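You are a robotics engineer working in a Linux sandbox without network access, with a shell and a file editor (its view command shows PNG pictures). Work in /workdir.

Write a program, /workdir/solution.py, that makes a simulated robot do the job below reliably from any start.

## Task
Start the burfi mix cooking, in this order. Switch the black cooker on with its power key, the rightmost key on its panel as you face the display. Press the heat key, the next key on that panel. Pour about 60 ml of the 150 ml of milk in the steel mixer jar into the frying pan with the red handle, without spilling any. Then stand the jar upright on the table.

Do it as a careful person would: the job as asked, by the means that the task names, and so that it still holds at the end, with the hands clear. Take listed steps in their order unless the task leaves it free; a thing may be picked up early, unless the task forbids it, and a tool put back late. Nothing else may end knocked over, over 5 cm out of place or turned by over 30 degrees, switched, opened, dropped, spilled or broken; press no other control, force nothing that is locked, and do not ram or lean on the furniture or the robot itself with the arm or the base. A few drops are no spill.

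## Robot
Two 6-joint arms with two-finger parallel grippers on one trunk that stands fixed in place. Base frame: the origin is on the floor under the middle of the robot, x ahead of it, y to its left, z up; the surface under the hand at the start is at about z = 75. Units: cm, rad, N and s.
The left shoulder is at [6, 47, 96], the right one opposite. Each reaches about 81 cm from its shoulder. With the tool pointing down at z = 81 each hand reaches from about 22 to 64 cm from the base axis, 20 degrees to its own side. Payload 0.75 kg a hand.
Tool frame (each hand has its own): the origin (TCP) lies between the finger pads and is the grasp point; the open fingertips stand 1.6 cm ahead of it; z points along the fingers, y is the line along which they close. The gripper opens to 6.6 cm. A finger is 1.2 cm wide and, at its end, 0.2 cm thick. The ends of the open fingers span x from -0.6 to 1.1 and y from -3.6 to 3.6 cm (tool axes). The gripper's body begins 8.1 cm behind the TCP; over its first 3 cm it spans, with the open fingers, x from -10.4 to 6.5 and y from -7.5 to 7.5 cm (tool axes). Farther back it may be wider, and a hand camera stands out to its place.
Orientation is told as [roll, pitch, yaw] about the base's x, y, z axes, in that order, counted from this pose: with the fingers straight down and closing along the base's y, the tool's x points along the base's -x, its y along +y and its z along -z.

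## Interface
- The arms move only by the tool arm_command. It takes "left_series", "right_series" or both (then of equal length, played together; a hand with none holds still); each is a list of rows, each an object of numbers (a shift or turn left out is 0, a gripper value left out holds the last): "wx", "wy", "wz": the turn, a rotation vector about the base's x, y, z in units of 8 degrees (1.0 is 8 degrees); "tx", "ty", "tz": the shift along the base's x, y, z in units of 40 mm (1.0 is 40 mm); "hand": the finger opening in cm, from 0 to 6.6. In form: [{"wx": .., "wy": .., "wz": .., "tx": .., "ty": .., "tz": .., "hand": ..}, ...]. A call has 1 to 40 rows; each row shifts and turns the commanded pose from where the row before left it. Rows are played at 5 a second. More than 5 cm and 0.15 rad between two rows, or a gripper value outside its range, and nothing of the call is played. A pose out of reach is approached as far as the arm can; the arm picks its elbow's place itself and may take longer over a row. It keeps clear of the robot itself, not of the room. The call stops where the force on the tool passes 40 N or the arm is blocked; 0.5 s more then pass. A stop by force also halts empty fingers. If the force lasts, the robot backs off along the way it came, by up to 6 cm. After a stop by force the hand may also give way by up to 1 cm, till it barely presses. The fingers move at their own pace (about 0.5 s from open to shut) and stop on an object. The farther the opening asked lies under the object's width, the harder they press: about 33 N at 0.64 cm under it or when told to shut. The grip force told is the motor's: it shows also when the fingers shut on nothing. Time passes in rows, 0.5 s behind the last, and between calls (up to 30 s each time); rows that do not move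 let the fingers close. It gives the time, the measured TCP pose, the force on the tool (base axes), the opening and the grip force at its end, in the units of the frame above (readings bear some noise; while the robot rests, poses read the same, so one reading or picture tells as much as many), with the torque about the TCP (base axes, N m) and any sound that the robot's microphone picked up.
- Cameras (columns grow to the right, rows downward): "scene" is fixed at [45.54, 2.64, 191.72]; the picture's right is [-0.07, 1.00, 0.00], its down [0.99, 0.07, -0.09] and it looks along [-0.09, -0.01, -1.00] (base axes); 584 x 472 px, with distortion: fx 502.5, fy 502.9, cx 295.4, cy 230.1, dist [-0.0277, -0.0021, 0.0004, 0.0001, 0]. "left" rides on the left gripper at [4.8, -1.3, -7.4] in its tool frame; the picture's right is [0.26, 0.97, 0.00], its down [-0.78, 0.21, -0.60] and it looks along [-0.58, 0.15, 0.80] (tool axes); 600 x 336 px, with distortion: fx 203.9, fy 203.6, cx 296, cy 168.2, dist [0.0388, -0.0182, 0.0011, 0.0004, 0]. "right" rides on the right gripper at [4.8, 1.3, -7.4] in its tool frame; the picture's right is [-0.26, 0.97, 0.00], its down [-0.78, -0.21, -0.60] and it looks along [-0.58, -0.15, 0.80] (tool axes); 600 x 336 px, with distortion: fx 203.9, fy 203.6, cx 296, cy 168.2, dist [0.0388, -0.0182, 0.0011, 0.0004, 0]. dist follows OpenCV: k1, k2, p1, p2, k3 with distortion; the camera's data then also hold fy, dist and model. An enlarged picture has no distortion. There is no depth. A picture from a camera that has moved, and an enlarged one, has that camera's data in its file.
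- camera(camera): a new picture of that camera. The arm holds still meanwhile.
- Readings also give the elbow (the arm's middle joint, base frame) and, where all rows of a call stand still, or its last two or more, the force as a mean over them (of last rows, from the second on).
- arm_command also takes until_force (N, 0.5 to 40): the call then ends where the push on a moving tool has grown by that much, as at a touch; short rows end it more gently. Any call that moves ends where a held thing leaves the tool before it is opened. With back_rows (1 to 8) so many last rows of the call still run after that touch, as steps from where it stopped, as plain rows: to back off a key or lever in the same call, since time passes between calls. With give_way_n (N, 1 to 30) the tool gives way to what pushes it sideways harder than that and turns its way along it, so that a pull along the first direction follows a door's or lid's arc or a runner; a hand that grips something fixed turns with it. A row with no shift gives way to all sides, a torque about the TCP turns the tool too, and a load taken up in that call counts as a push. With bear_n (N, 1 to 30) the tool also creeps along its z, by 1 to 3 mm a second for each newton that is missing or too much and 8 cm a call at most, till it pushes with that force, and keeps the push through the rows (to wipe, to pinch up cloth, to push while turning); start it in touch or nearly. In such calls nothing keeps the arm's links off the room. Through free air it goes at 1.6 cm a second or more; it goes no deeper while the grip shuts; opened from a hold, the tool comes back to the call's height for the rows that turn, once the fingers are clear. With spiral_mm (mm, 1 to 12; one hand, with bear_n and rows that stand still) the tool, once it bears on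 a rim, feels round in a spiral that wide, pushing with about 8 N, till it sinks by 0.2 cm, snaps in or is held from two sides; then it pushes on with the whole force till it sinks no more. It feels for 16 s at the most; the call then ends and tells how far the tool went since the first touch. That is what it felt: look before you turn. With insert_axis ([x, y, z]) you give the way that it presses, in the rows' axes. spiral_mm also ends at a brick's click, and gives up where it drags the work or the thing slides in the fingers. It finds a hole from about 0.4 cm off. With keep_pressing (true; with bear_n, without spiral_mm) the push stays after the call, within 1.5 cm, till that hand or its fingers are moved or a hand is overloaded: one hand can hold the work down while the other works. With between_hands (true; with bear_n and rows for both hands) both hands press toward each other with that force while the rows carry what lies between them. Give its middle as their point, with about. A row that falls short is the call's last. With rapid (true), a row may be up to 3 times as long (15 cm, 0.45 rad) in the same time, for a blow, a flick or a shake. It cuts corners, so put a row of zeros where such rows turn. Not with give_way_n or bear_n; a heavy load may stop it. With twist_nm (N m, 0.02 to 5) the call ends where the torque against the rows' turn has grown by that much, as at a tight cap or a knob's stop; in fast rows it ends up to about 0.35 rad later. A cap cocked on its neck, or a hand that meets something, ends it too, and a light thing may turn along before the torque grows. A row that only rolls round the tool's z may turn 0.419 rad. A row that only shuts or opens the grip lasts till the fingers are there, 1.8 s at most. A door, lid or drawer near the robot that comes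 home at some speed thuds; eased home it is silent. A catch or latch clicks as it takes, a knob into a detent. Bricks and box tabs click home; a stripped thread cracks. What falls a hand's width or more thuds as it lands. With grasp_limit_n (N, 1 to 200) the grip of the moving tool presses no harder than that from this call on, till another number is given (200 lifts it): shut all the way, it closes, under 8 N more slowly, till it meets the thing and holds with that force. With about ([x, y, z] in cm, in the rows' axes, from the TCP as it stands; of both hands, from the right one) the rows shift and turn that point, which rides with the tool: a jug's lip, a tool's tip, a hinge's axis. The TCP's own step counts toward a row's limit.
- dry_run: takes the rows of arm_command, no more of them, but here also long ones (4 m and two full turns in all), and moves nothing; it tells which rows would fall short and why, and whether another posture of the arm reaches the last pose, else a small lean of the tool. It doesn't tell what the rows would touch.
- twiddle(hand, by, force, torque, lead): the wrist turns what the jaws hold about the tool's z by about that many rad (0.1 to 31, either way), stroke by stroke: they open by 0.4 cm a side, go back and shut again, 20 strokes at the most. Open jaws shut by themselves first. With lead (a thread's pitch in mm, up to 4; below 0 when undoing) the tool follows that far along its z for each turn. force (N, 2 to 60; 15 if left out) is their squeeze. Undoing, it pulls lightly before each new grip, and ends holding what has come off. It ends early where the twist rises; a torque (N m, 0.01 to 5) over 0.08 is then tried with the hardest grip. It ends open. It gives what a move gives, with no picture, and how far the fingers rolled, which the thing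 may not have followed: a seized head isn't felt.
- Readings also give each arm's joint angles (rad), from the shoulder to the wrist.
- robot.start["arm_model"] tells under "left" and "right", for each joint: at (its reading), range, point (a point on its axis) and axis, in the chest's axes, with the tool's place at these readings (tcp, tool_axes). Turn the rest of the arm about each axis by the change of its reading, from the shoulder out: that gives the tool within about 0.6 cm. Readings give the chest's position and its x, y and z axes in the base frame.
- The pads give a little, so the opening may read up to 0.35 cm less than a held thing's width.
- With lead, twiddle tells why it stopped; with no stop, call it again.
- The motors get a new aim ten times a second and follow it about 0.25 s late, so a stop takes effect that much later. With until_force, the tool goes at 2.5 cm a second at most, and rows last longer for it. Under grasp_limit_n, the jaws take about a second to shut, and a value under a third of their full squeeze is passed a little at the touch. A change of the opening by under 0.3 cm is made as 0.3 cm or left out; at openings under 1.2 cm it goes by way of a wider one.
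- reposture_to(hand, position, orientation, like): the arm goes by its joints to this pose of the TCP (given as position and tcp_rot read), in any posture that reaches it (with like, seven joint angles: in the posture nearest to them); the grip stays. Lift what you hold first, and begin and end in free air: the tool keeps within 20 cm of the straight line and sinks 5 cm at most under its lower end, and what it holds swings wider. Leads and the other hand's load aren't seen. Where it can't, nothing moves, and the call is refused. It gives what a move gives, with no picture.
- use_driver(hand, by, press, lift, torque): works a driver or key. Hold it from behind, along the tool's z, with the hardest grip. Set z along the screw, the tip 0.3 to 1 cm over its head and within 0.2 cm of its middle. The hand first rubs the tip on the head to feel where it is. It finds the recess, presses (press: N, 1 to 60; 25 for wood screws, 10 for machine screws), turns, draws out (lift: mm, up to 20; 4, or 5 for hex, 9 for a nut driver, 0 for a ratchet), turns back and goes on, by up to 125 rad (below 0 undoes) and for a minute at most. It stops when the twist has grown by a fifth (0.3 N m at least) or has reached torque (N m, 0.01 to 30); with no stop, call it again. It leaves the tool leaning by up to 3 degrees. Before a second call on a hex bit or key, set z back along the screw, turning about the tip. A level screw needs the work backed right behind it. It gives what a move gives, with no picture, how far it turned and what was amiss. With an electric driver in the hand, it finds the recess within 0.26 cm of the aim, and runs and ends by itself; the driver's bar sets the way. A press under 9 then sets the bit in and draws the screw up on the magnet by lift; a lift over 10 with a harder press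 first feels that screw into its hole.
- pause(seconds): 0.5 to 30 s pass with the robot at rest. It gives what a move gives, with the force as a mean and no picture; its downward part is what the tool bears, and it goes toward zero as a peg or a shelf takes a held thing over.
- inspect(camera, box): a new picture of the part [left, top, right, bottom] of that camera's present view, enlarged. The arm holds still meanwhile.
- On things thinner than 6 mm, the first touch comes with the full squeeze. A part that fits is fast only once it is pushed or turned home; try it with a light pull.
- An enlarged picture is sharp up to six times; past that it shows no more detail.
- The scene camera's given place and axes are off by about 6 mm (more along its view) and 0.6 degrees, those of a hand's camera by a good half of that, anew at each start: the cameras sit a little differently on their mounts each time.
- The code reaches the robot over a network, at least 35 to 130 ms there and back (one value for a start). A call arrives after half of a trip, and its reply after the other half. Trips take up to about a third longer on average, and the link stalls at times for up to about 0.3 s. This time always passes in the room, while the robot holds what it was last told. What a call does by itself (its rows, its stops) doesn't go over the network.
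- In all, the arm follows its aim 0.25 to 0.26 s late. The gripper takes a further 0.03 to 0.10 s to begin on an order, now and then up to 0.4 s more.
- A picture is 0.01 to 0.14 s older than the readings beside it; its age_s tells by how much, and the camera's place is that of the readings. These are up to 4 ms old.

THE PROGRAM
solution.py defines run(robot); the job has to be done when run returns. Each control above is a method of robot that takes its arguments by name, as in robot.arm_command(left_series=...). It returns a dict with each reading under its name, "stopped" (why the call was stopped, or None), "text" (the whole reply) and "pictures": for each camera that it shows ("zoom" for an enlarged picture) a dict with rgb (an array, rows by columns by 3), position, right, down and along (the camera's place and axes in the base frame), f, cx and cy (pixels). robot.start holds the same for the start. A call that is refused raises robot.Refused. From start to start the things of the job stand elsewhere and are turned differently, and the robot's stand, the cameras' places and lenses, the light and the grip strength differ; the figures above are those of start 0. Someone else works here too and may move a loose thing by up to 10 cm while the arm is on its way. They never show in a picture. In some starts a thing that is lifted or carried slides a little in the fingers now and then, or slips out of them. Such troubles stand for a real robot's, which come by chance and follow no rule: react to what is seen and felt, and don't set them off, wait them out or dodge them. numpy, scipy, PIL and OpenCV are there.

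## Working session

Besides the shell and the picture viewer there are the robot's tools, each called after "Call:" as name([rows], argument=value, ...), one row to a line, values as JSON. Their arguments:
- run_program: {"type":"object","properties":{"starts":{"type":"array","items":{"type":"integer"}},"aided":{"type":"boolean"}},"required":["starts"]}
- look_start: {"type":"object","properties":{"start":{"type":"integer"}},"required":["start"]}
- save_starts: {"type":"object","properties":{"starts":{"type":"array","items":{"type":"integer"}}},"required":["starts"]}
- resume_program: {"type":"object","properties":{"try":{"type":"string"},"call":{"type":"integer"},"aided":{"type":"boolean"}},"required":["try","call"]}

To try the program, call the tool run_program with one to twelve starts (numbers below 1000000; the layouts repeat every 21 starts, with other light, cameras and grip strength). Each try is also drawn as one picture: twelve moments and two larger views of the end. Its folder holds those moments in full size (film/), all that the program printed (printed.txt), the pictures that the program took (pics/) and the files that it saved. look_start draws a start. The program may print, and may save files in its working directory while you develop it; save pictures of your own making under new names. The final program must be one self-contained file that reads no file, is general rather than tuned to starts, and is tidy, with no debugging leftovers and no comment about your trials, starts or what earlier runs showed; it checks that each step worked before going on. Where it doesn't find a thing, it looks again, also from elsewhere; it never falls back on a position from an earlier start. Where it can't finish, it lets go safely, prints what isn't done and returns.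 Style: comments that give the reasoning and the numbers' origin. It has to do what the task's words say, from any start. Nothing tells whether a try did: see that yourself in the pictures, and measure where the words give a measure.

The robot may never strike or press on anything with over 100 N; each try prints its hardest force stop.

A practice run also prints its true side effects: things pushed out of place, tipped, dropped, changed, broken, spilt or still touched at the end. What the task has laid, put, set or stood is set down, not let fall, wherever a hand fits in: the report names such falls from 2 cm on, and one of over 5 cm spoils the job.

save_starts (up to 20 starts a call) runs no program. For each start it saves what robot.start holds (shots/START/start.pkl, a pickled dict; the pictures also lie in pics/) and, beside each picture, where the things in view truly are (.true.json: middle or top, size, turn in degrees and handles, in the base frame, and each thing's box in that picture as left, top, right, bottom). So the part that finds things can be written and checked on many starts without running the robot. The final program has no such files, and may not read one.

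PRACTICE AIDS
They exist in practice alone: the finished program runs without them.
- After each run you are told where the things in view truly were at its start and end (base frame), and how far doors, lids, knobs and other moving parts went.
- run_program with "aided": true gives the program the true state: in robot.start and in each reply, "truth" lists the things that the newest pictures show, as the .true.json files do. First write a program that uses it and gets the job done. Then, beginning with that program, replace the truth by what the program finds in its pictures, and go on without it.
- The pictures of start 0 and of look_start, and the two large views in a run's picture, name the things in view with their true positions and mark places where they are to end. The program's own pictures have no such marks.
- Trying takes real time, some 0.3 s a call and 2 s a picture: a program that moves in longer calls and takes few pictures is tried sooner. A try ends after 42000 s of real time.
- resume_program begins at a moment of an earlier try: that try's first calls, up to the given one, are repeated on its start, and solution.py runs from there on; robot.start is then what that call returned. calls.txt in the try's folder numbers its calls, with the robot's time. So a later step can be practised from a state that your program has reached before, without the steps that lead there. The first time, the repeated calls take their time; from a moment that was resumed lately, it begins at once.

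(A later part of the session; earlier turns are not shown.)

View /workdir/view/sheet0.png

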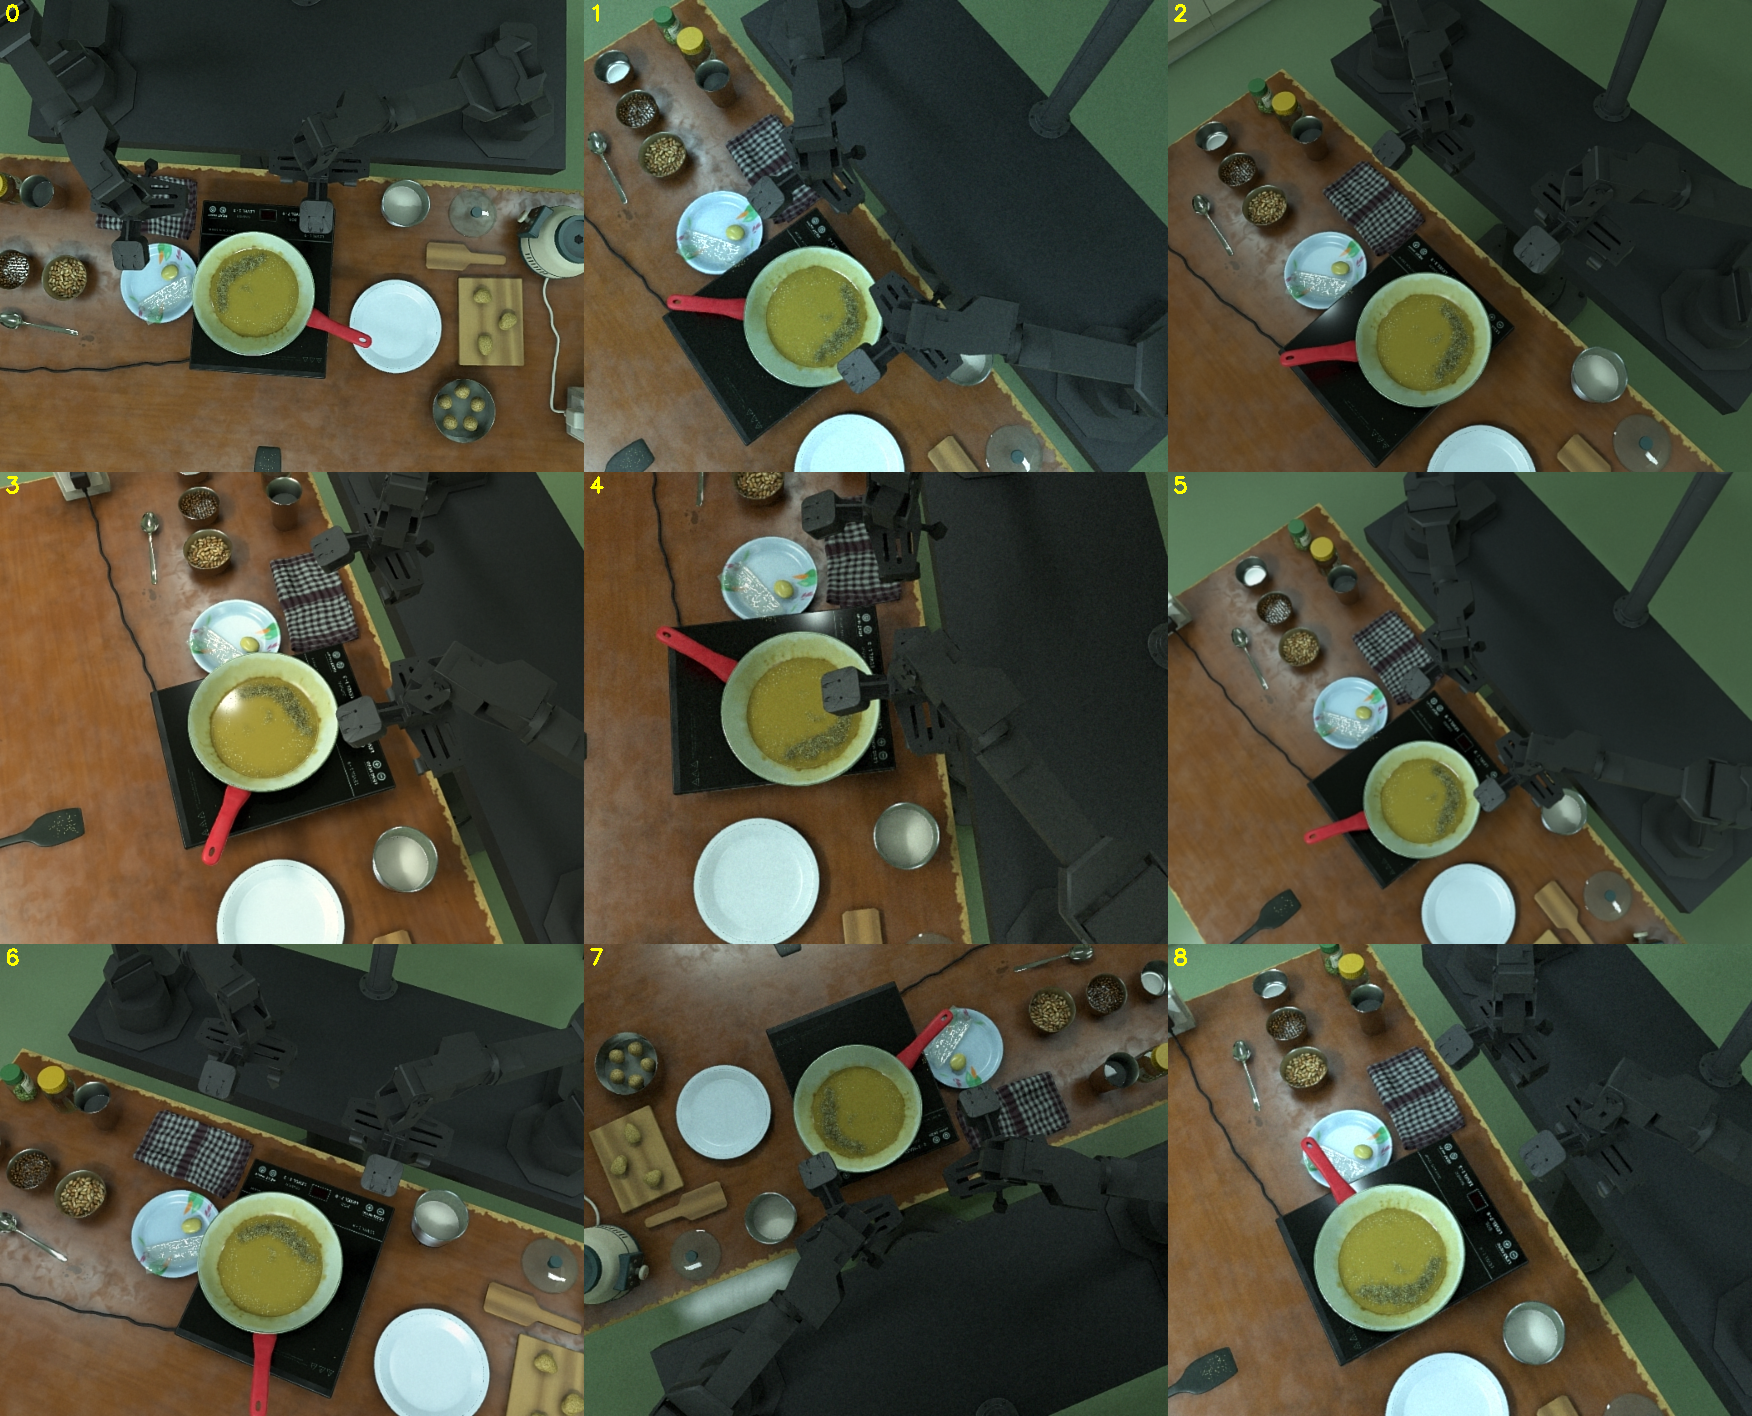

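View /workdir/view/sheet1.png

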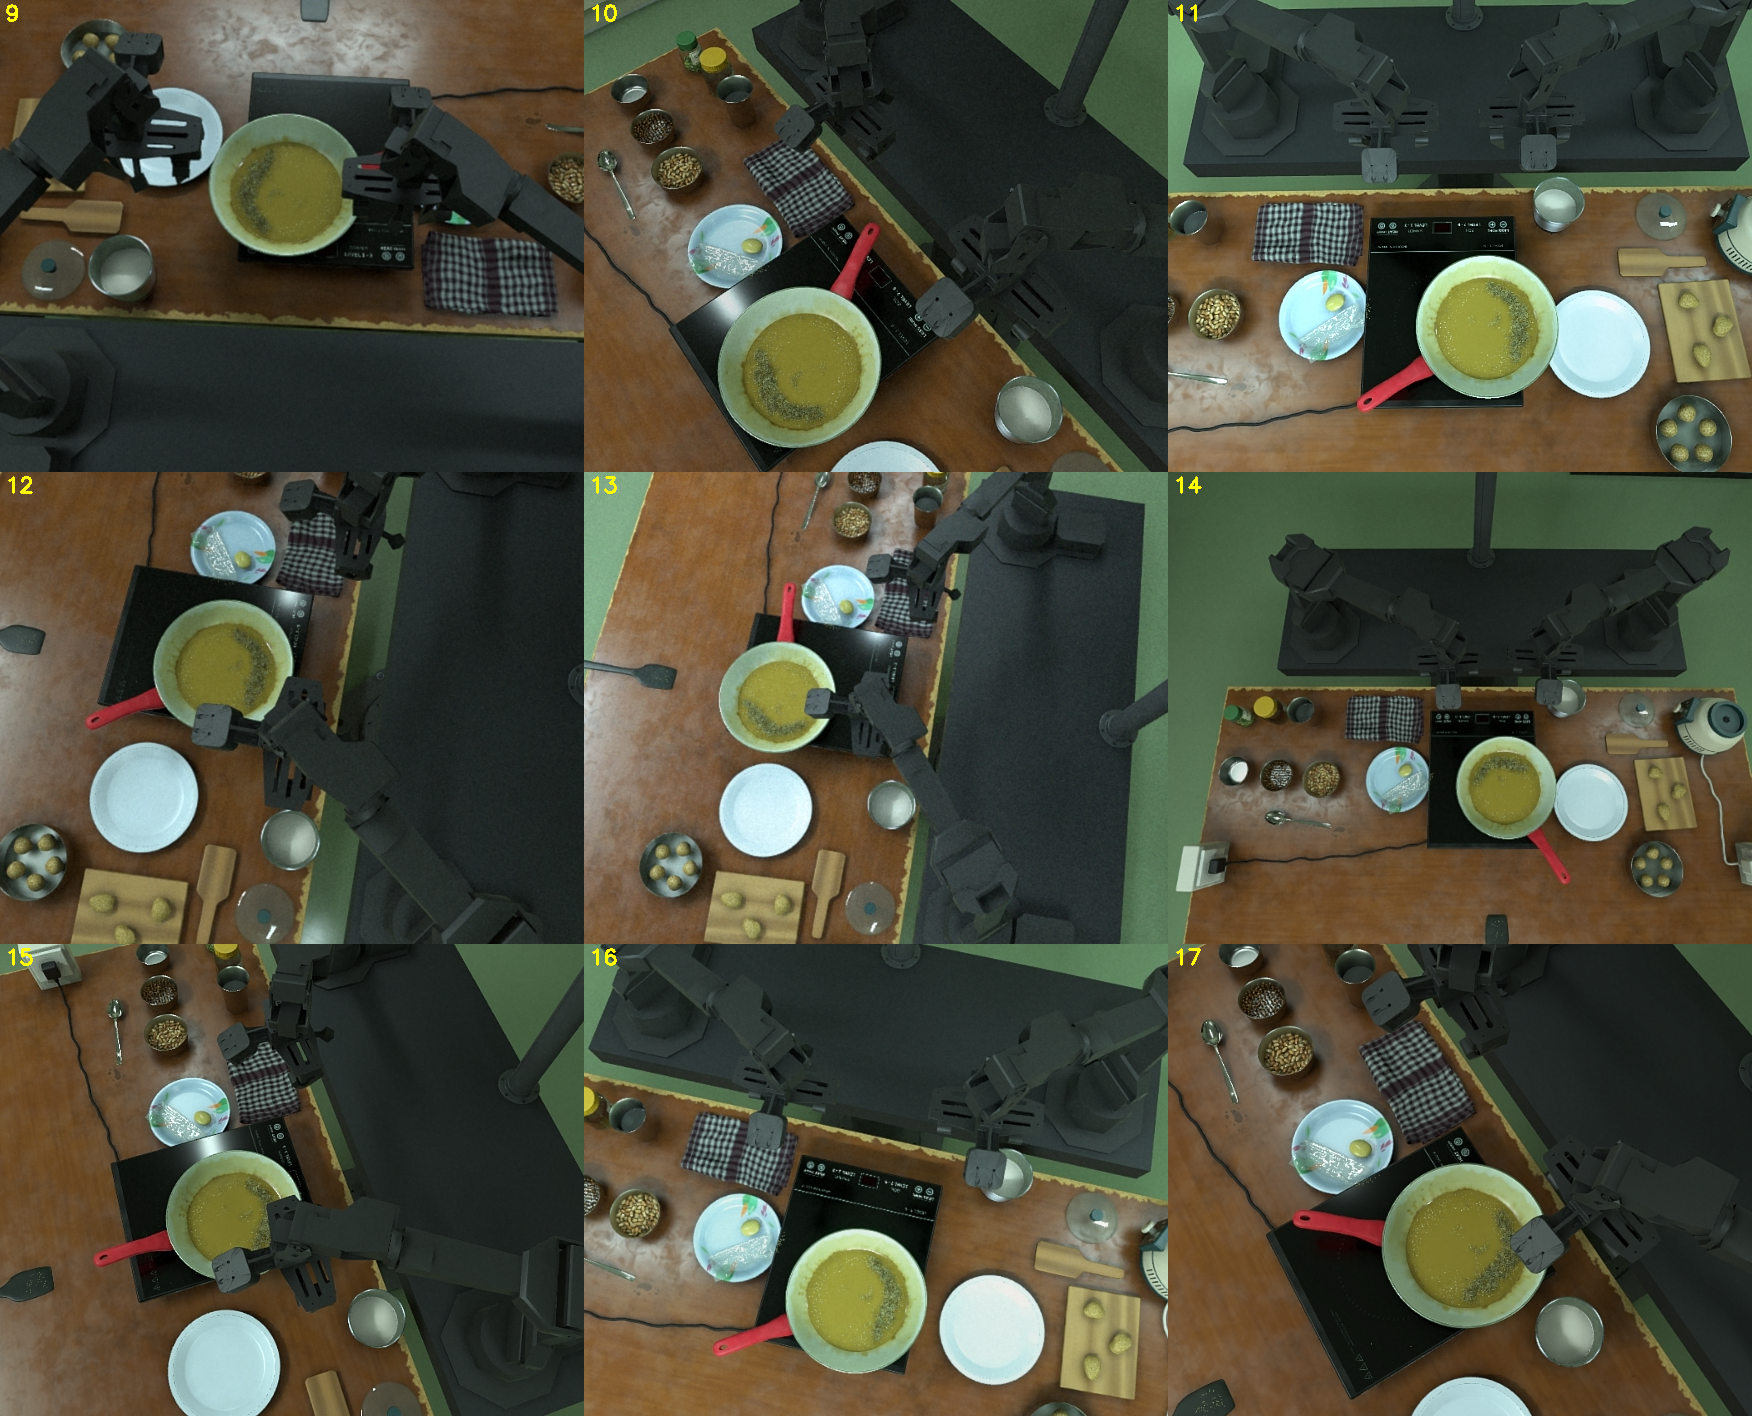

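```bash
cd /workdir; cat > solution.py <<'E'
import numpy as np
def run(robot):
    s=robot.start
    print(s.keys())
    r=robot.inspect(camera='scene',box=[360,160,460,250]); print(r['text']); print({k:(v if k!='rgb' else v.shape) for k,v in r['pictures']['zoom'].items()})
    r=robot.inspect(camera='left',box=[360,10,490,130]); print({k:(v if k!='rgb' else v.shape) for k,v in r['pictures']['zoom'].items()})
    r=robot.inspect(camera='right',box=[290,0,420,80]); print({k:(v if k!='rgb' else v.shape) for k,v in r['pictures']['zoom'].items()})
    r=robot.inspect(camera='scene',box=[190,185,345,250]); print({k:(v if k!='rgb' else v.shape) for k,v in r['pictures']['zoom'].items()})
    r=robot.arm_command(left_series=[{'tx':-0.5,'ty':0.9,'tz':-0.6}]*4,right_series=[{'tx':-0.4,'ty':0.3,'tz':-1.0,'hand':0}]*4)
    print(r['text']); print(r.keys(), r['pictures'].keys())
    r=robot.camera(camera='left'); print(r['text'])
    r=robot.camera(camera='right')
    r=robot.inspect(camera='left',box=[0,0,600,336]); print({k:(v if k!='rgb' else v.shape) for k,v in r['pictures']['zoom'].items()})
    r=robot.inspect(camera='right',box=[200,60,400,200]); print({k:(v if k!='rgb' else v.shape) for k,v in r['pictures']['zoom'].items()})
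    r=robot.dry_run(left_series=[{'tx':20}]); print(r)
    r=robot.pause(seconds=1); print(r['text'])
E
```

```text
(no output)
```

Call:
run_program(starts=[0], aided=true)

```text
start 0: the program ran to its end; ended at 4 s after 11 calls; force stops 0; side effects: none; picture: runs/003_start0/film.png
truly, at the start (base frame, cm): power key middle [31.5, -17.5, 81.1], slid to -0.0 (shut 0.0, open 0.0); heat key middle [31.5, -15.2, 81.1], slid to -0.0 (shut 0.0, open 0.0); mixer jar middle [27.9, 24.8, 80.1], turned 78.0 degrees; frying pan middle [52.8, -3.2, 85.4], turned 41.0 degrees; plus key middle [31.5, 5.2, 81.1], slid to -0.0 (shut 0.0, open 0.0); minus key middle [31.5, 7.5, 81.1], slid to -0.0 (shut 0.0, open 0.0); ghee lump middle [46.2, -27.2, 76.3]; checked towel middle [30.5, -34.2, 75.4], its own corners [[36.2, -44.8, 75.1], [35.9, -22.4, 75.1], [24.0, -24.0, 76.3], [24.4, -45.9, 75.7]], 34% lying open; flowered plate middle [48.7, -29.1, 76.0], turned 90.0 degrees; polythene sheet middle [52.3, -26.7, 76.4], its own corners [[58.5, -30.9, 77.1], [51.3, -19.4, 77.6], [51.4, -20.7, 77.7], [56.8, -30.8, 79.7]], 44% lying open; induction cooker middle [48.2, -5.0, 78.1], turned 90.0 degrees; steel tumbler middle [30.5, -56.0, 80.0], turned 90.0 degrees; peanut bowl middle [49.0, -50.5, 77.1], turned 90.0 degrees
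truly, at the end (base frame, cm): power key middle [31.5, -17.5, 81.1], slid to -0.0 (shut 0.0, open 0.0); heat key middle [31.5, -15.2, 81.1], slid to -0.0 (shut 0.0, open 0.0); mixer jar middle [27.9, 24.8, 80.1], turned 78.0 degrees; frying pan middle [52.8, -3.2, 85.4], turned 41.0 degrees; checked towel middle [30.5, -34.2, 75.4], its own corners [[36.2, -44.8, 75.1], [35.9, -22.4, 75.1], [24.0, -24.0, 76.3], [24.4, -45.9, 75.7]], 34% lying open; minus key middle [31.5, 7.5, 81.1], slid to -0.0 (shut 0.0, open 0.0); plus key middle [31.5, 5.2, 81.1], slid to -0.0 (shut 0.0, open 0.0); ghee lump middle [46.2, -27.2, 76.3]; induction cooker middle [48.2, -5.0, 78.1], turned 90.0 degrees; flowered plate middle [48.7, -29.1, 76.0], turned 90.0 degrees; polythene sheet middle [52.3, -26.7, 76.4], its own corners [[58.5, -30.9, 77.1], [51.3, -19.4, 77.6], [51.4, -20.7, 77.7], [56.8, -30.8, 79.7]], 44% lying open; mixer jar lid middle [27.8, 42.5, 76.9], turned 90.0 degrees; wooden paddle middle [38.2, 41.2, 75.5], turned 90.0 degrees; speed knob middle [28.4, 52.7, 80.0], turned to 0.0 degrees (shut 0.0, open 120.0); steel tumbler middle [30.5, -56.0, 80.0], turned 90.0 degrees; peanut bowl middle [49.0, -50.5, 77.1], turned 90.0 degrees
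truly, parts that move: power key slides from 0 (shut) to 0 (open) mm: -0 at the start, -0 to -0 on the way, -0 at the end; heat key slides from 0 (shut) to 0 (open) mm: -0 at the start, -0 to -0 on the way, -0 at the end; plus key slides from 0 (shut) to 0 (open) mm: -0 at the start, -0 to -0 on the way, -0 at the end; minus key slides from 0 (shut) to 0 (open) mm: -0 at the start, -0 to -0 on the way, -0 at the end; speed knob turns from 0 (shut) to 120 (open) degrees: 0 at the start, 0 to 0 on the way, 0 at the end
31.5, 7.5, 81.2]], 'moves': 'slides', 'axis': [0.0, 0.0, -1.0], 'now': -0.0, 'shut_open': [0.0, 0.0]}, {'name': 'plus key', 'centre': [31.5, 5.2, 81.1], 'handles': [[31.5, 5.2, 81.2]], 'moves': 'slides', 'axis': [0.0, 0.0, -1.0], 'now': -0.0, 'shut_open': [0.0, 0.0]}, {'name': 'ghee lump', 'centre': [46.2, -27.2, 76.3], 'corners': [[44.4, -27.2, 75.9], [46.5, -29.2, 75.9], [47.9, -27.2, 76.6], [45.7, -25.3, 76.6]], 'top_z': 77.2}, {'name': 'induction cooker', 'centre': [48.2, -5.0, 78.1], 'size': [30.0, 37.6, 6.2], 'yaw': 90.0, 'tilt': 0, 'foot_top_z': [75.0, 81.2]}, {'name': 'flowered plate', 'centre': [48.7, -29.1, 76.0], 'size': [18.3, 18.3, 2.1], 'yaw': 90.0, 'tilt': 0, 'foot_top_z': [75.0, 77.1]}, {'name': 'polythene sheet', 'centre': [52.3, -26.7, 76.4], 'corners': [[46.2, -22.5, 76.8], [53.7, -34.0, 76.9], [58.5, -30.9, 77.1], [51.3, -19.4, 77.6]], 'top_z': 79.7, 'own_corners': [[58.5, -30.9, 77.1], [51.3, -19.4, 77.6], [51.4, -20.7, 77.7], [56.8, -30.8, 79.7]], 'lies_open': 0.44}, {'name': 'mixer jar lid', 'centre': [27.8, 42.5, 76.9], 'size': [11.2, 11.2, 3.8], 'yaw': 90.0, 'tilt': 0, 'foot_top_z': [75.0, 78.8]}, {'name': 'wooden paddle', 'centre': [38.2, 41.2, 75.5], 'size': [18.5, 6.2, 1.0], 'yaw': 90.0, 'tilt': 0, 'foot_top_z': [75.0, 76.0]}, {'name':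 'speed knob', 'centre': [28.4, 52.7, 80.0], 'handles': [[28.3, 52.4, 80.0]], 'moves': 'turns', 'axis': [0.5, 0.87, 0.0], 'pivot': [29.1, 53.8, 80.0], 'now': 0.0, 'shut_open': [0.0, 120.0]}, {'name': 'steel tumbler', 'centre': [30.5, -56.0, 80.0], 'size': [7.6, 7.4, 10.0], 'yaw': 90.0, 'tilt': 0, 'foot_top_z': [75.0, 85.0]}, {'name': 'peanut bowl', 'centre': [49.0, -50.5, 77.1], 'size': [10.4, 10.4, 4.2], 'yaw': 90.0, 'tilt': 0, 'foot_top_z': [75.0, 79.2]}], 'pictures': {}}
time: 4.1
left_position: [20.49, 20.05, 100.11]
left_tcp_rot: [0.021, 0.011, 0.002]
left_force: [7.9, -13.1, 3.3]
left_mean force: [7.99, -12.43, 2.95]
left_moment: [0.33, 0.23, -0.01]
left_width: 6.59
left_grip_force: 0.1
left_joint angles: [1.077, -0.138, 0.0, 1.925, 0.0, 1.379, 1.079]
left_elbow: [6.8, 45.4, 126.5]
right_position: [28.69, -18.29, 90.9]
right_tcp_rot: [0.0, -0.001, 0.0]
right_force: [2.8, 1.9, 6.1]
right_mean force: [2.81, 1.58, 6.7]
right_moment: [-0.28, 0.31, -0.01]
right_width: 0.0
right_grip_force: 22.1
right_joint angles: [0.904, 0.138, 0.0, 1.918, -0.002, 1.084, 0.902]
right_elbow: [12.21, -39.1, 124.89]
chest position: [-0.01, -0.01, 96.0]
chest axes: [[1.0, 0.0, 0.0], [0.0, 1.0, 0.0], [0.0, 0.0, 1.0]]
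```

```bash
cd /workdir; ls -R runs | head -70; cut -c1-600 runs/003_start0/printed.txt | head -70; cat runs/003_start0/calls.txt | cut -c1-200
```

```text
runs:
003_start0

runs/003_start0:
calls.txt
film
film.png
pics
printed.txt
solution.py

runs/003_start0/film:
00_0s.png
01_0s.png
02_0s.png
03_0s.png
04_0s.png
05_0s.png
06_4s.png
07_4s.png
08_4s.png
09_4s.png
10_4s.png
11_4s.png

runs/003_start0/pics:
000_left.json
000_left.png
000_right.json
000_right.png
000_scene.json
000_scene.png
001_zoom.json
001_zoom.png
002_zoom.json
002_zoom.png
003_zoom.json
003_zoom.png
004_zoom.json
004_zoom.png
006_left.json
006_left.png
007_right.json
007_right.png
008_zoom.json
008_zoom.png
009_zoom.json
009_zoom.png
dict_keys(['stopped', 'text', 'time', 'left_position', 'left_tcp_rot', 'left_force', 'left_moment', 'left_width', 'left_grip_force', 'left_joint angles', 'left_elbow', 'right_position', 'right_tcp_rot', 'right_force', 'right_moment', 'right_width', 'right_grip_force', 'right_joint angles', 'right_elbow', 'chest position', 'chest axes', 'truth', 'pictures', 'arm_model'])
5.26 times; it has an f, cx and cy of its own
{'position': array([ 45.54,   2.64, 191.72]), 'right': array([-0.0691,  0.9976,  0.    ]), 'down': array([ 0.9938,  0.0688, -0.0876]), 'along': array([-0.0874, -0.0061, -0.9962]), 'f': 2645.0, 'cx': -313.0, 'cy': 370.0, 'age_s': 0.032, 'rgb': (475, 584, 3)}
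{'position': array([ 23.7 ,   4.3 , 117.26]), 'right': array([-0.2551,  0.9669,  0.0121]), 'down': array([0.7785, 0.1979, 0.5955]), 'along': array([ 0.5734,  0.1614, -0.8032]), 'f': 571.4, 'cx': -55.4, 'cy': 437.3, 'age_s': 0.033, 'rgb': (332, 600, 3)}
{'position': array([ 30.12, -21.67, 113.84]), 'right': array([ 0.2567,  0.9664, -0.0125]), 'down': array([ 0.7799, -0.1995,  0.5933]), 'along': array([ 0.5709, -0.162 , -0.8049]), 'f': 858.1, 'cx': 55.5, 'cy': 698.3, 'age_s': 0.035, 'rgb': (332, 600, 3)}
{'position': array([ 45.54,   2.64, 191.72]), 'right': array([-0.0691,  0.9976,  0.    ]), 'down': array([ 0.9938,  0.0688, -0.0876]), 'along': array([-0.0874, -0.0061, -0.9962]), 'f': 1889.9, 'cx': 397.1, 'cy': 284.8, 'age_s': 0.036, 'rgb': (475, 584, 3)}
time: 1.9
left_position: [20.58, 19.9, 100.27]
left_tcp_rot: [0.022, 0.012, 0.002]
left_force: [7.3, -11.3, 3.7]
left_moment: [0.27, 0.14, -0.02]
left_width: 6.59
left_grip_force: 0.1
left_joint angles: [1.077, -0.131, 0.0, 1.915, 0.0, 1.386, 1.077]
left_elbow: [6.9, 45.3, 126.49]
right_position: [28.72, -18.3, 91.07]
right_tcp_rot: [0.0, -0.001, 0.0]
right_force: [2.4, 1.4, 6.5]
right_moment: [-0.16, 0.24, -0.03]
right_width: 0.0
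right_grip_force: 22.7
right_joint angles: [0.902, 0.136, 0.0, 1.915, -0.002, 1.089, 0.901]
right_elbow: [12.2, -39.19, 124.9]
left joints allow a turn about the tool's z of: [4.014, -1.92]
right joints allow a turn about the tool's z of: [2.094, -3.84]
chest position: [-0.01, -0.01, 96.0]
chest axes: [[1.0, 0.0, 0.0], [0.0, 1.0, 0.0], [0.0, 0.0, 1.0]]
dict_keys(['stopped', 'text', 'time', 'left_position', 'left_tcp_rot', 'left_force', 'left_moment', 'left_width', 'left_grip_force', 'left_joint angles', 'left_elbow', 'right_position', 'right_tcp_rot', 'right_force', 'right_moment', 'right_width', 'right_grip_force', 'right_joint angles', 'right_elbow', "left joints allow a turn about the tool's z of", "right joints allow a turn about the tool's z of", 'chest position', 'chest axes', 'truth', 'pictures']) dict_keys([])
taken
{'position': array([ 15.75,  18.55, 107.6 ]), 'right': array([-0.257 ,  0.9661,  0.0231]), 'down': array([0.7811, 0.1936, 0.5936]), 'along': array([ 0.5691,  0.1706, -0.8044]), 'f': 185.2, 'cx': 293.0, 'cy': 168.2, 'age_s': 0.042, 'rgb': (332, 600, 3)}
{'position': array([ 23.69, -17.01,  98.21]), 'right': array([2.556e-01, 9.668e-01, 4.000e-04]), 'down': array([ 0.7738, -0.2048,  0.5995]), 'along': array([ 0.5797, -0.1529, -0.8004]), 'f': 485.8, 'cx': 290.7, 'cy': 256.2, 'age_s': 0.034, 'rgb': (332, 600, 3)}
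{'stopped': None, 'text': 'left hand would fall short: row 1 (row 1: the arm is stretched; short by 45.9 cm and 0.0 rad; no clear posture reaches the last pose from here)', 'left hand would fall short': 'row 1 (row 1: the arm is stretched; short by 45.9 cm and 0.0 rad; no clear posture reaches the last pose from here)', 'truth': [{'name': 'power key', 'centre': [31.5, -17.5, 81.1], 'handles': [[31.5, -17.5, 81.2]], 'moves': 'slides', 'axis': [0.0, 0.0, -1.0], 'now': -0.0, 'shut_open': [0.0, 0.0]}, {'name': 'heat key', 'centre': [31.5, -15.2, 81.1], 'handles': [[31.5, -15.2, 81.2]], 'moves': 's
time: 4.1
left_position: [20.49, 20.05, 100.11]
left_tcp_rot: [0.021, 0.011, 0.002]
left_force: [7.9, -13.1, 3.3]
left_mean force: [7.99, -12.43, 2.95]
left_moment: [0.33, 0.23, -0.01]
left_width: 6.59
left_grip_force: 0.1
left_joint angles: [1.077, -0.138, 0.0, 1.925, 0.0, 1.379, 1.079]
left_elbow: [6.8, 45.4, 126.5]
right_position: [28.69, -18.29, 90.9]
right_tcp_rot: [0.0, -0.001, 0.0]
right_force: [2.8, 1.9, 6.1]
right_mean force: [2.81, 1.58, 6.7]
right_moment: [-0.28, 0.31, -0.01]
right_width: 0.0
right_grip_force: 22.1
right_joint angles: [0.904, 0.138, 0.0, 1.918, -0.002, 1.084, 0.902]
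right_elbow: [12.21, -39.1, 124.89]
chest position: [-0.01, -0.01, 96.0]
chest axes: [[1.0, 0.0, 0.0], [0.0, 1.0, 0.0], [0.0, 0.0, 1.0]]
1 0.1 s inspect
2 0.2 s inspect
3 0.3 s inspect
4 0.5 s inspect
5 1.9 s arm_command
6 2.0 s camera
7 2.1 s camera
8 2.2 s inspect
9 2.3 s inspect
10 2.5 s dry_run
11 4.1 s pause
```

```bash
cd /workdir; cat > dev/mont.py <<'E'
import sys,cv2,numpy as np,os
# usage: mont.py out cols [scale] files...
def mont(out,cols,files,scale=1.0,gamma=1.0):
    ims=[]
    for f in files:
        im=cv2.imread(f) if isinstance(f,str) else f.copy()
        if gamma!=1: im=(255*(im/255.)**gamma).astype(np.uint8)
        if scale!=1: im=cv2.resize(im,None,fx=scale,fy=scale,interpolation=cv2.INTER_AREA if scale<1 else cv2.INTER_CUBIC)
        if isinstance(f,str): cv2.putText(im,os.path.basename(f)[:-4],(3,14),0,0.45,(0,255,255),1)
        ims.append(im)
    rows=[]
    W=max(i.shape[1] for i in ims)
    for k in range(0,len(ims),cols):
        r=ims[k:k+cols]; H=max(i.shape[0] for i in r)
        row=np.zeros((H,W*cols,3),np.uint8)
        for j,i in enumerate(r): row[:i.shape[0],j*W:j*W+i.shape[1]]=i
        rows.append(row)
    cv2.imwrite(out,np.vstack(rows))
if __name__=='__main__':
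    mont(sys.argv[1],int(sys.argv[2]),sys.argv[5:],float(sys.argv[3]),float(sys.argv[4]))
E
cd runs/003_start0/pics; python3 /workdir/dev/mont.py /workdir/view/a.png 2 1 0.7 001_zoom.png 004_zoom.png 002_zoom.png 003_zoom.png 006_left.png 007_right.png 008_zoom.png 009_zoom.png
```

```text
(no output)
```

View /workdir/view/a.png

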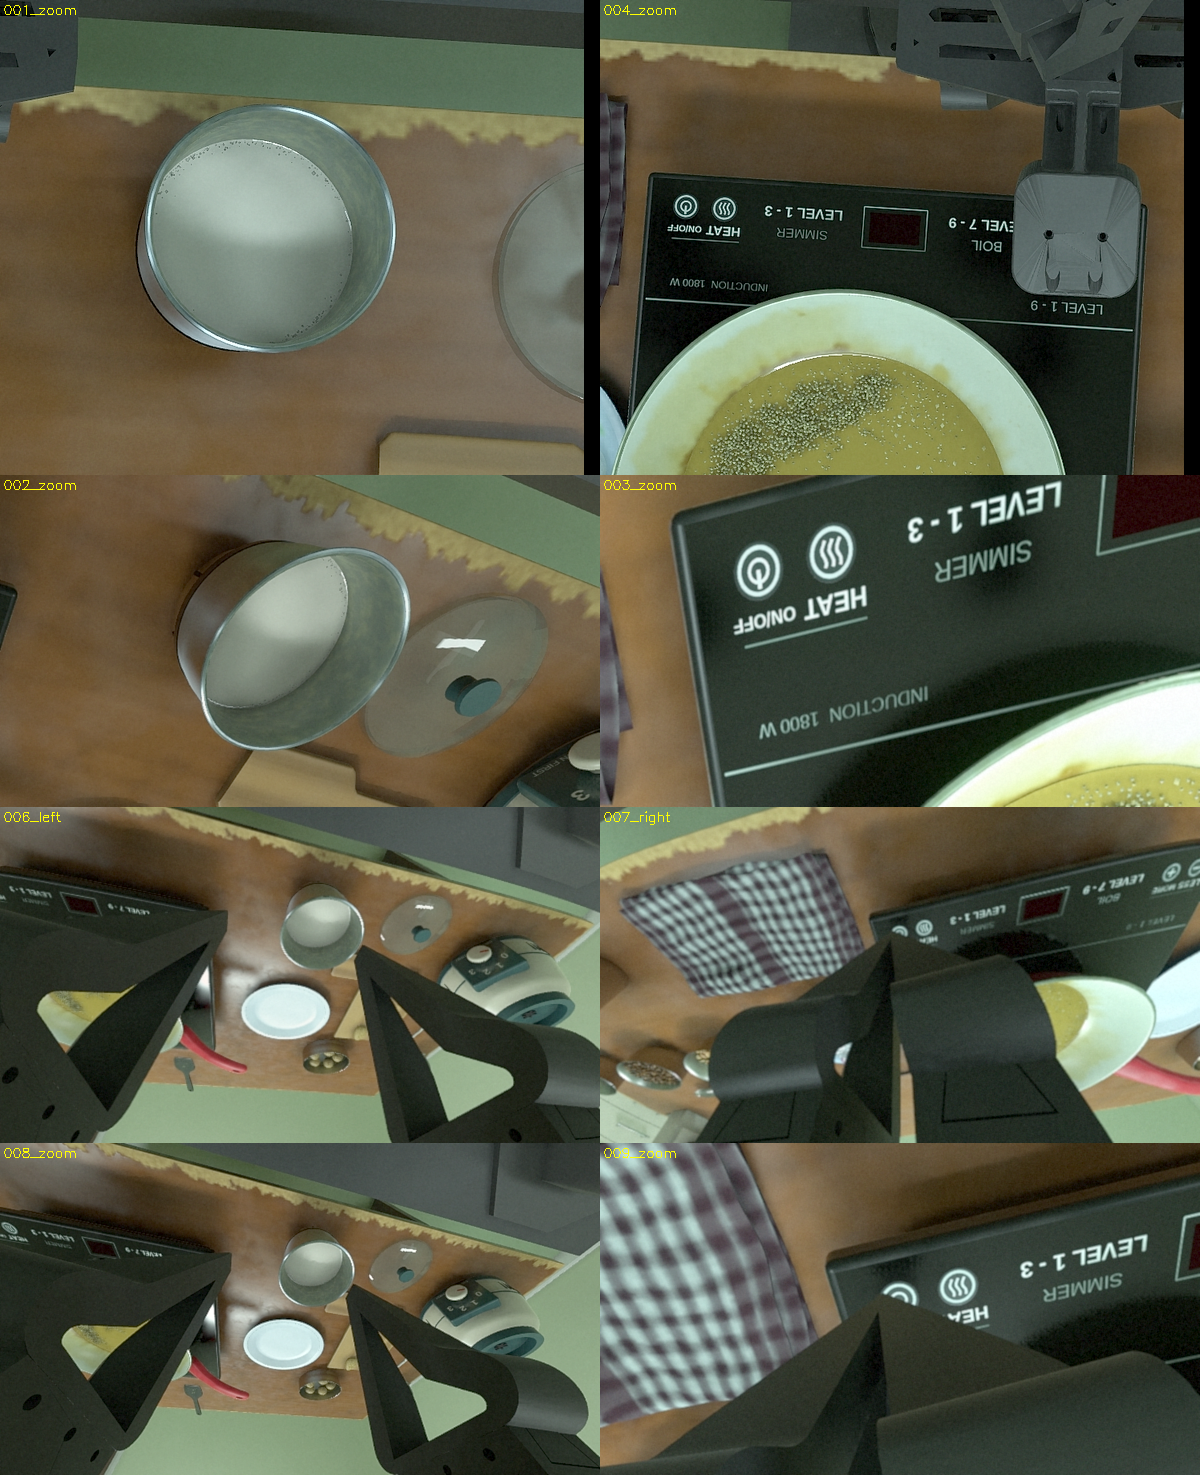

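View /workdir/runs/003_start0/film.png

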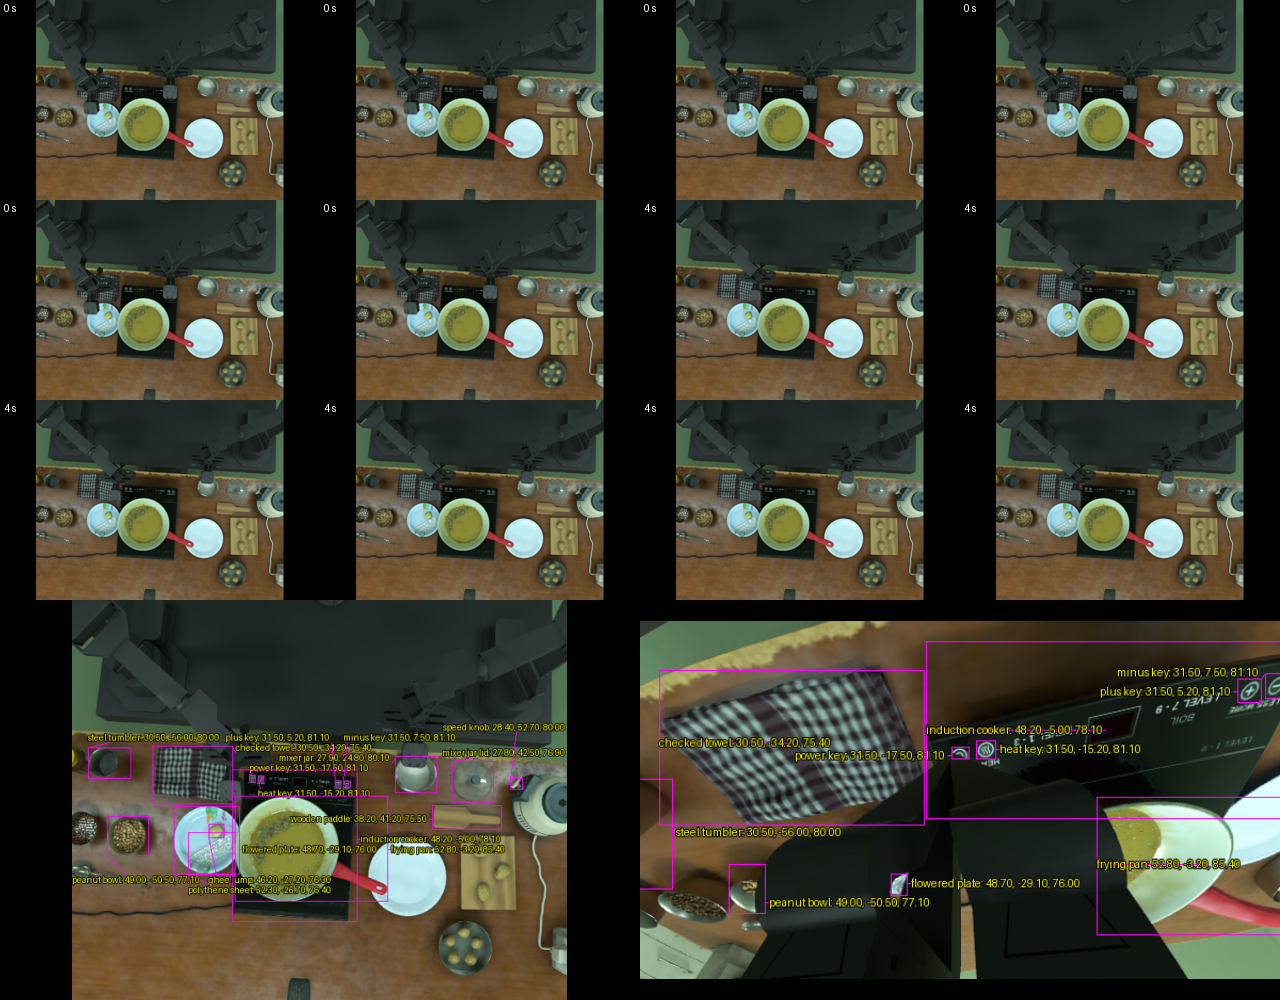

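```bash
cd /workdir; cat > dev/base.py <<'E'
import numpy as np, cv2, pickle
from scipy.spatial.transform import Rotation as Rot
np.set_printoptions(precision=3, suppress=True, linewidth=160)
R0=np.diag([-1.,1,-1])
def rpy(r,p,y): return Rot.from_euler('xyz',[r,p,y]).as_matrix()@R0
def rv(v): return Rot.from_rotvec(v).as_matrix()
def logr(R): return Rot.from_matrix(R).as_rotvec()
def axes(pic): return np.array([pic['right'],pic['down'],pic['along']],float)
def project(pic,P):
    c=(np.atleast_2d(P)-pic['position'])@axes(pic).T
    x,y=c[:,0]/c[:,2],c[:,1]/c[:,2]
    if 'dist' in pic:
        k1,k2,p1,p2,k3=pic['dist']; r=x*x+y*y; g=1+k1*r+k2*r*r+k3*r**3
        x,y=x*g+2*p1*x*y+p2*(r+2*x*x), y*g+p1*(r+2*y*y)+2*p2*x*y
    return np.c_[pic['cx']+pic['f']*x,pic['cy']+pic.get('fy',pic['f'])*y]
class Dev:
    def __init__(s,robot):
        s.r=robot; s.last=robot.start; s.log=[]
        s.cmd={h:s.pose(h) for h in('left','right')}
        s.intr={c:{k:v for k,v in p.items() if k!='rgb'} for c,p in robot.start.get('pictures',{}).items()}
        s.truth={t['name']:t for t in robot.start.get('truth',[])}
    def pose(s,h): return np.array(s.last[h+'_position'],float), rpy(*s.last[h+'_tcp_rot'])
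    def note(s,r):
        for t in r.get('truth',[]): s.truth[t['name']]=t
        if 'left_position' in r: s.last=r
        return r
    def rows(s,h,p,R,step,turn,n=None):
        p0,Ra=s.cmd[h]; d=np.array(p,float)-p0; w=logr(R@Ra.T)
        n=n or int(max(1,np.ceil(np.linalg.norm(d)/step),np.ceil(np.linalg.norm(w)/turn)))
        t=d/n/4; w=w/n/np.radians(8)
        return [dict(tx=float(t[0]),ty=float(t[1]),tz=float(t[2]),wx=float(w[0]),wy=float(w[1]),wz=float(w[2])) for _ in range(n)]
    def move(s,h,p=None,R=None,hand=None,step=3.,turn=0.12,rest=0,**kw):
        p=s.cmd[h][0] if p is None else np.array(p,float); R=s.cmd[h][1] if R is None else R
        rows=s.rows(h,p,R,step,turn)+[{'tx':0.} for _ in range(rest)]
        if hand is not None: rows[0]['hand']=hand
        for i in range(0,len(rows),40):
            r=s.note(s.r.arm_command(**{h+'_series':rows[i:i+40]},**kw))
            if r['stopped']: print('STOPPED',r['stopped']); break
        s.cmd[h]=(p,R) if not r['stopped'] else s.pose(h)
        return r
    def show(s,h,tag=''):
        p,R=s.pose(h); pc,Rc=s.cmd[h]
        print(tag,h,'t',s.last['time'],'p',p,'err',p-pc,np.degrees(logr(R@Rc.T)).round(1),'F',s.last[h+'_force'],'w',s.last[h+'_width'],s.last[h+'_grip_force'],'q',s.last[h+'_joint angles'])
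    def pic(s,c,tag='',box=None):
        r=s.note(s.r.camera(camera=c) if box is None else s.r.inspect(camera=c,box=[int(b) for b in box]))
        p=r['pictures'][c if box is None else 'zoom']
        if box is None: s.intr[c]={k:v for k,v in p.items() if k!='rgb'}
        s.log.append(dict(tag=tag,cam=c,pic=p,read={k:v for k,v in s.last.items() if k not in('pictures','text','truth','arm_model')},truth=r.get('truth')))
        return p
    def zoom(s,c,P,half,tag=''):
        v=s.pic(c,'_'); s.log.pop()
        u=project(v,P)[0]; H,W=v['rgb'].shape[:2]
        return s.pic(c,tag,np.clip([u[0]-half,u[1]-half*H/W,u[0]+half,u[1]+half*H/W],0,[W,H,W,H]))
    def save(s): pickle.dump(s.log,open('log.pkl','wb'))
E
cat > dev/e1.py <<'E'
def run(robot):
    d=Dev(robot)
    jar=np.array(d.truth['mixer jar']['centre']); key=np.array(d.truth['power key']['handles'][0])
    # does the command persist?
    d.move('right',[32,-20,100],rpy(0,0,0),hand=0); d.show('right','a')
    for k in range(3):
        d.move('right'); d.show('right','still')
    for k in range(4):
        d.move('right',d.cmd['right'][0]+[0.1,0,0]); d.show('right','+1mm x')
    for k in range(4):
        d.move('right',d.cmd['right'][0]+[0,-0.1,0]); d.show('right','-1mm y')
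    d.move('right',[32,-10,98],rpy(0,0,0),rest=3); d.show('right')
    # left camera looks at the right fingers
    d.move('left',[31,8,99],rpy(0,0,-0.9)); d.move('left',[31,6,99],rv([-0.6,0,0])@rpy(0,0,-1.3),rest=3); d.show('left')
    d.pic('left','fingers'); d.zoom('left',d.pose('right')[0],70,'fingers side')
    d.move('right',R=rpy(0,0,-1.4),rest=3); d.zoom('left',d.pose('right')[0],70,'fingers front')
    d.move('right',[32,-20,100],rpy(0,0,0))
    # look at the jar
    d.move('left',jar+[0,0,20],rpy(0,0,0),rest=3); d.show('left')
    d.zoom('left',jar+[0,0,3],110,'jar top')
    d.move('left',jar+[3,0,11],rpy(0,0,0),rest=3); d.show('left')
    d.pic('left','jar near')
    d.move('left',jar+[0,0,20],rpy(0,0,0))
    d.move('left',jar+[-3,19,10],rv([-0.5,0,0])@rpy(0,0,-1.5),rest=3); d.show('left')
    d.zoom('left',jar,110,'jar side')
    for h in (6,3.5,2):
        d.move('right',key+[0,0,1.6+h],rpy(0,0,0),rest=3); d.show('right')
        d.pic('right','key',[220,60,380,150])
    d.move('right',key+[0,0,15])
    d.save()
E
cat > dev/b.sh <<'E'
#!/bin/bash
cd /workdir; cat "$@" > solution.py; python3 -m py_compile solution.py
E
chmod +x dev/b.sh; dev/b.sh dev/base.py dev/e1.py
```

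```text
(no output)
```

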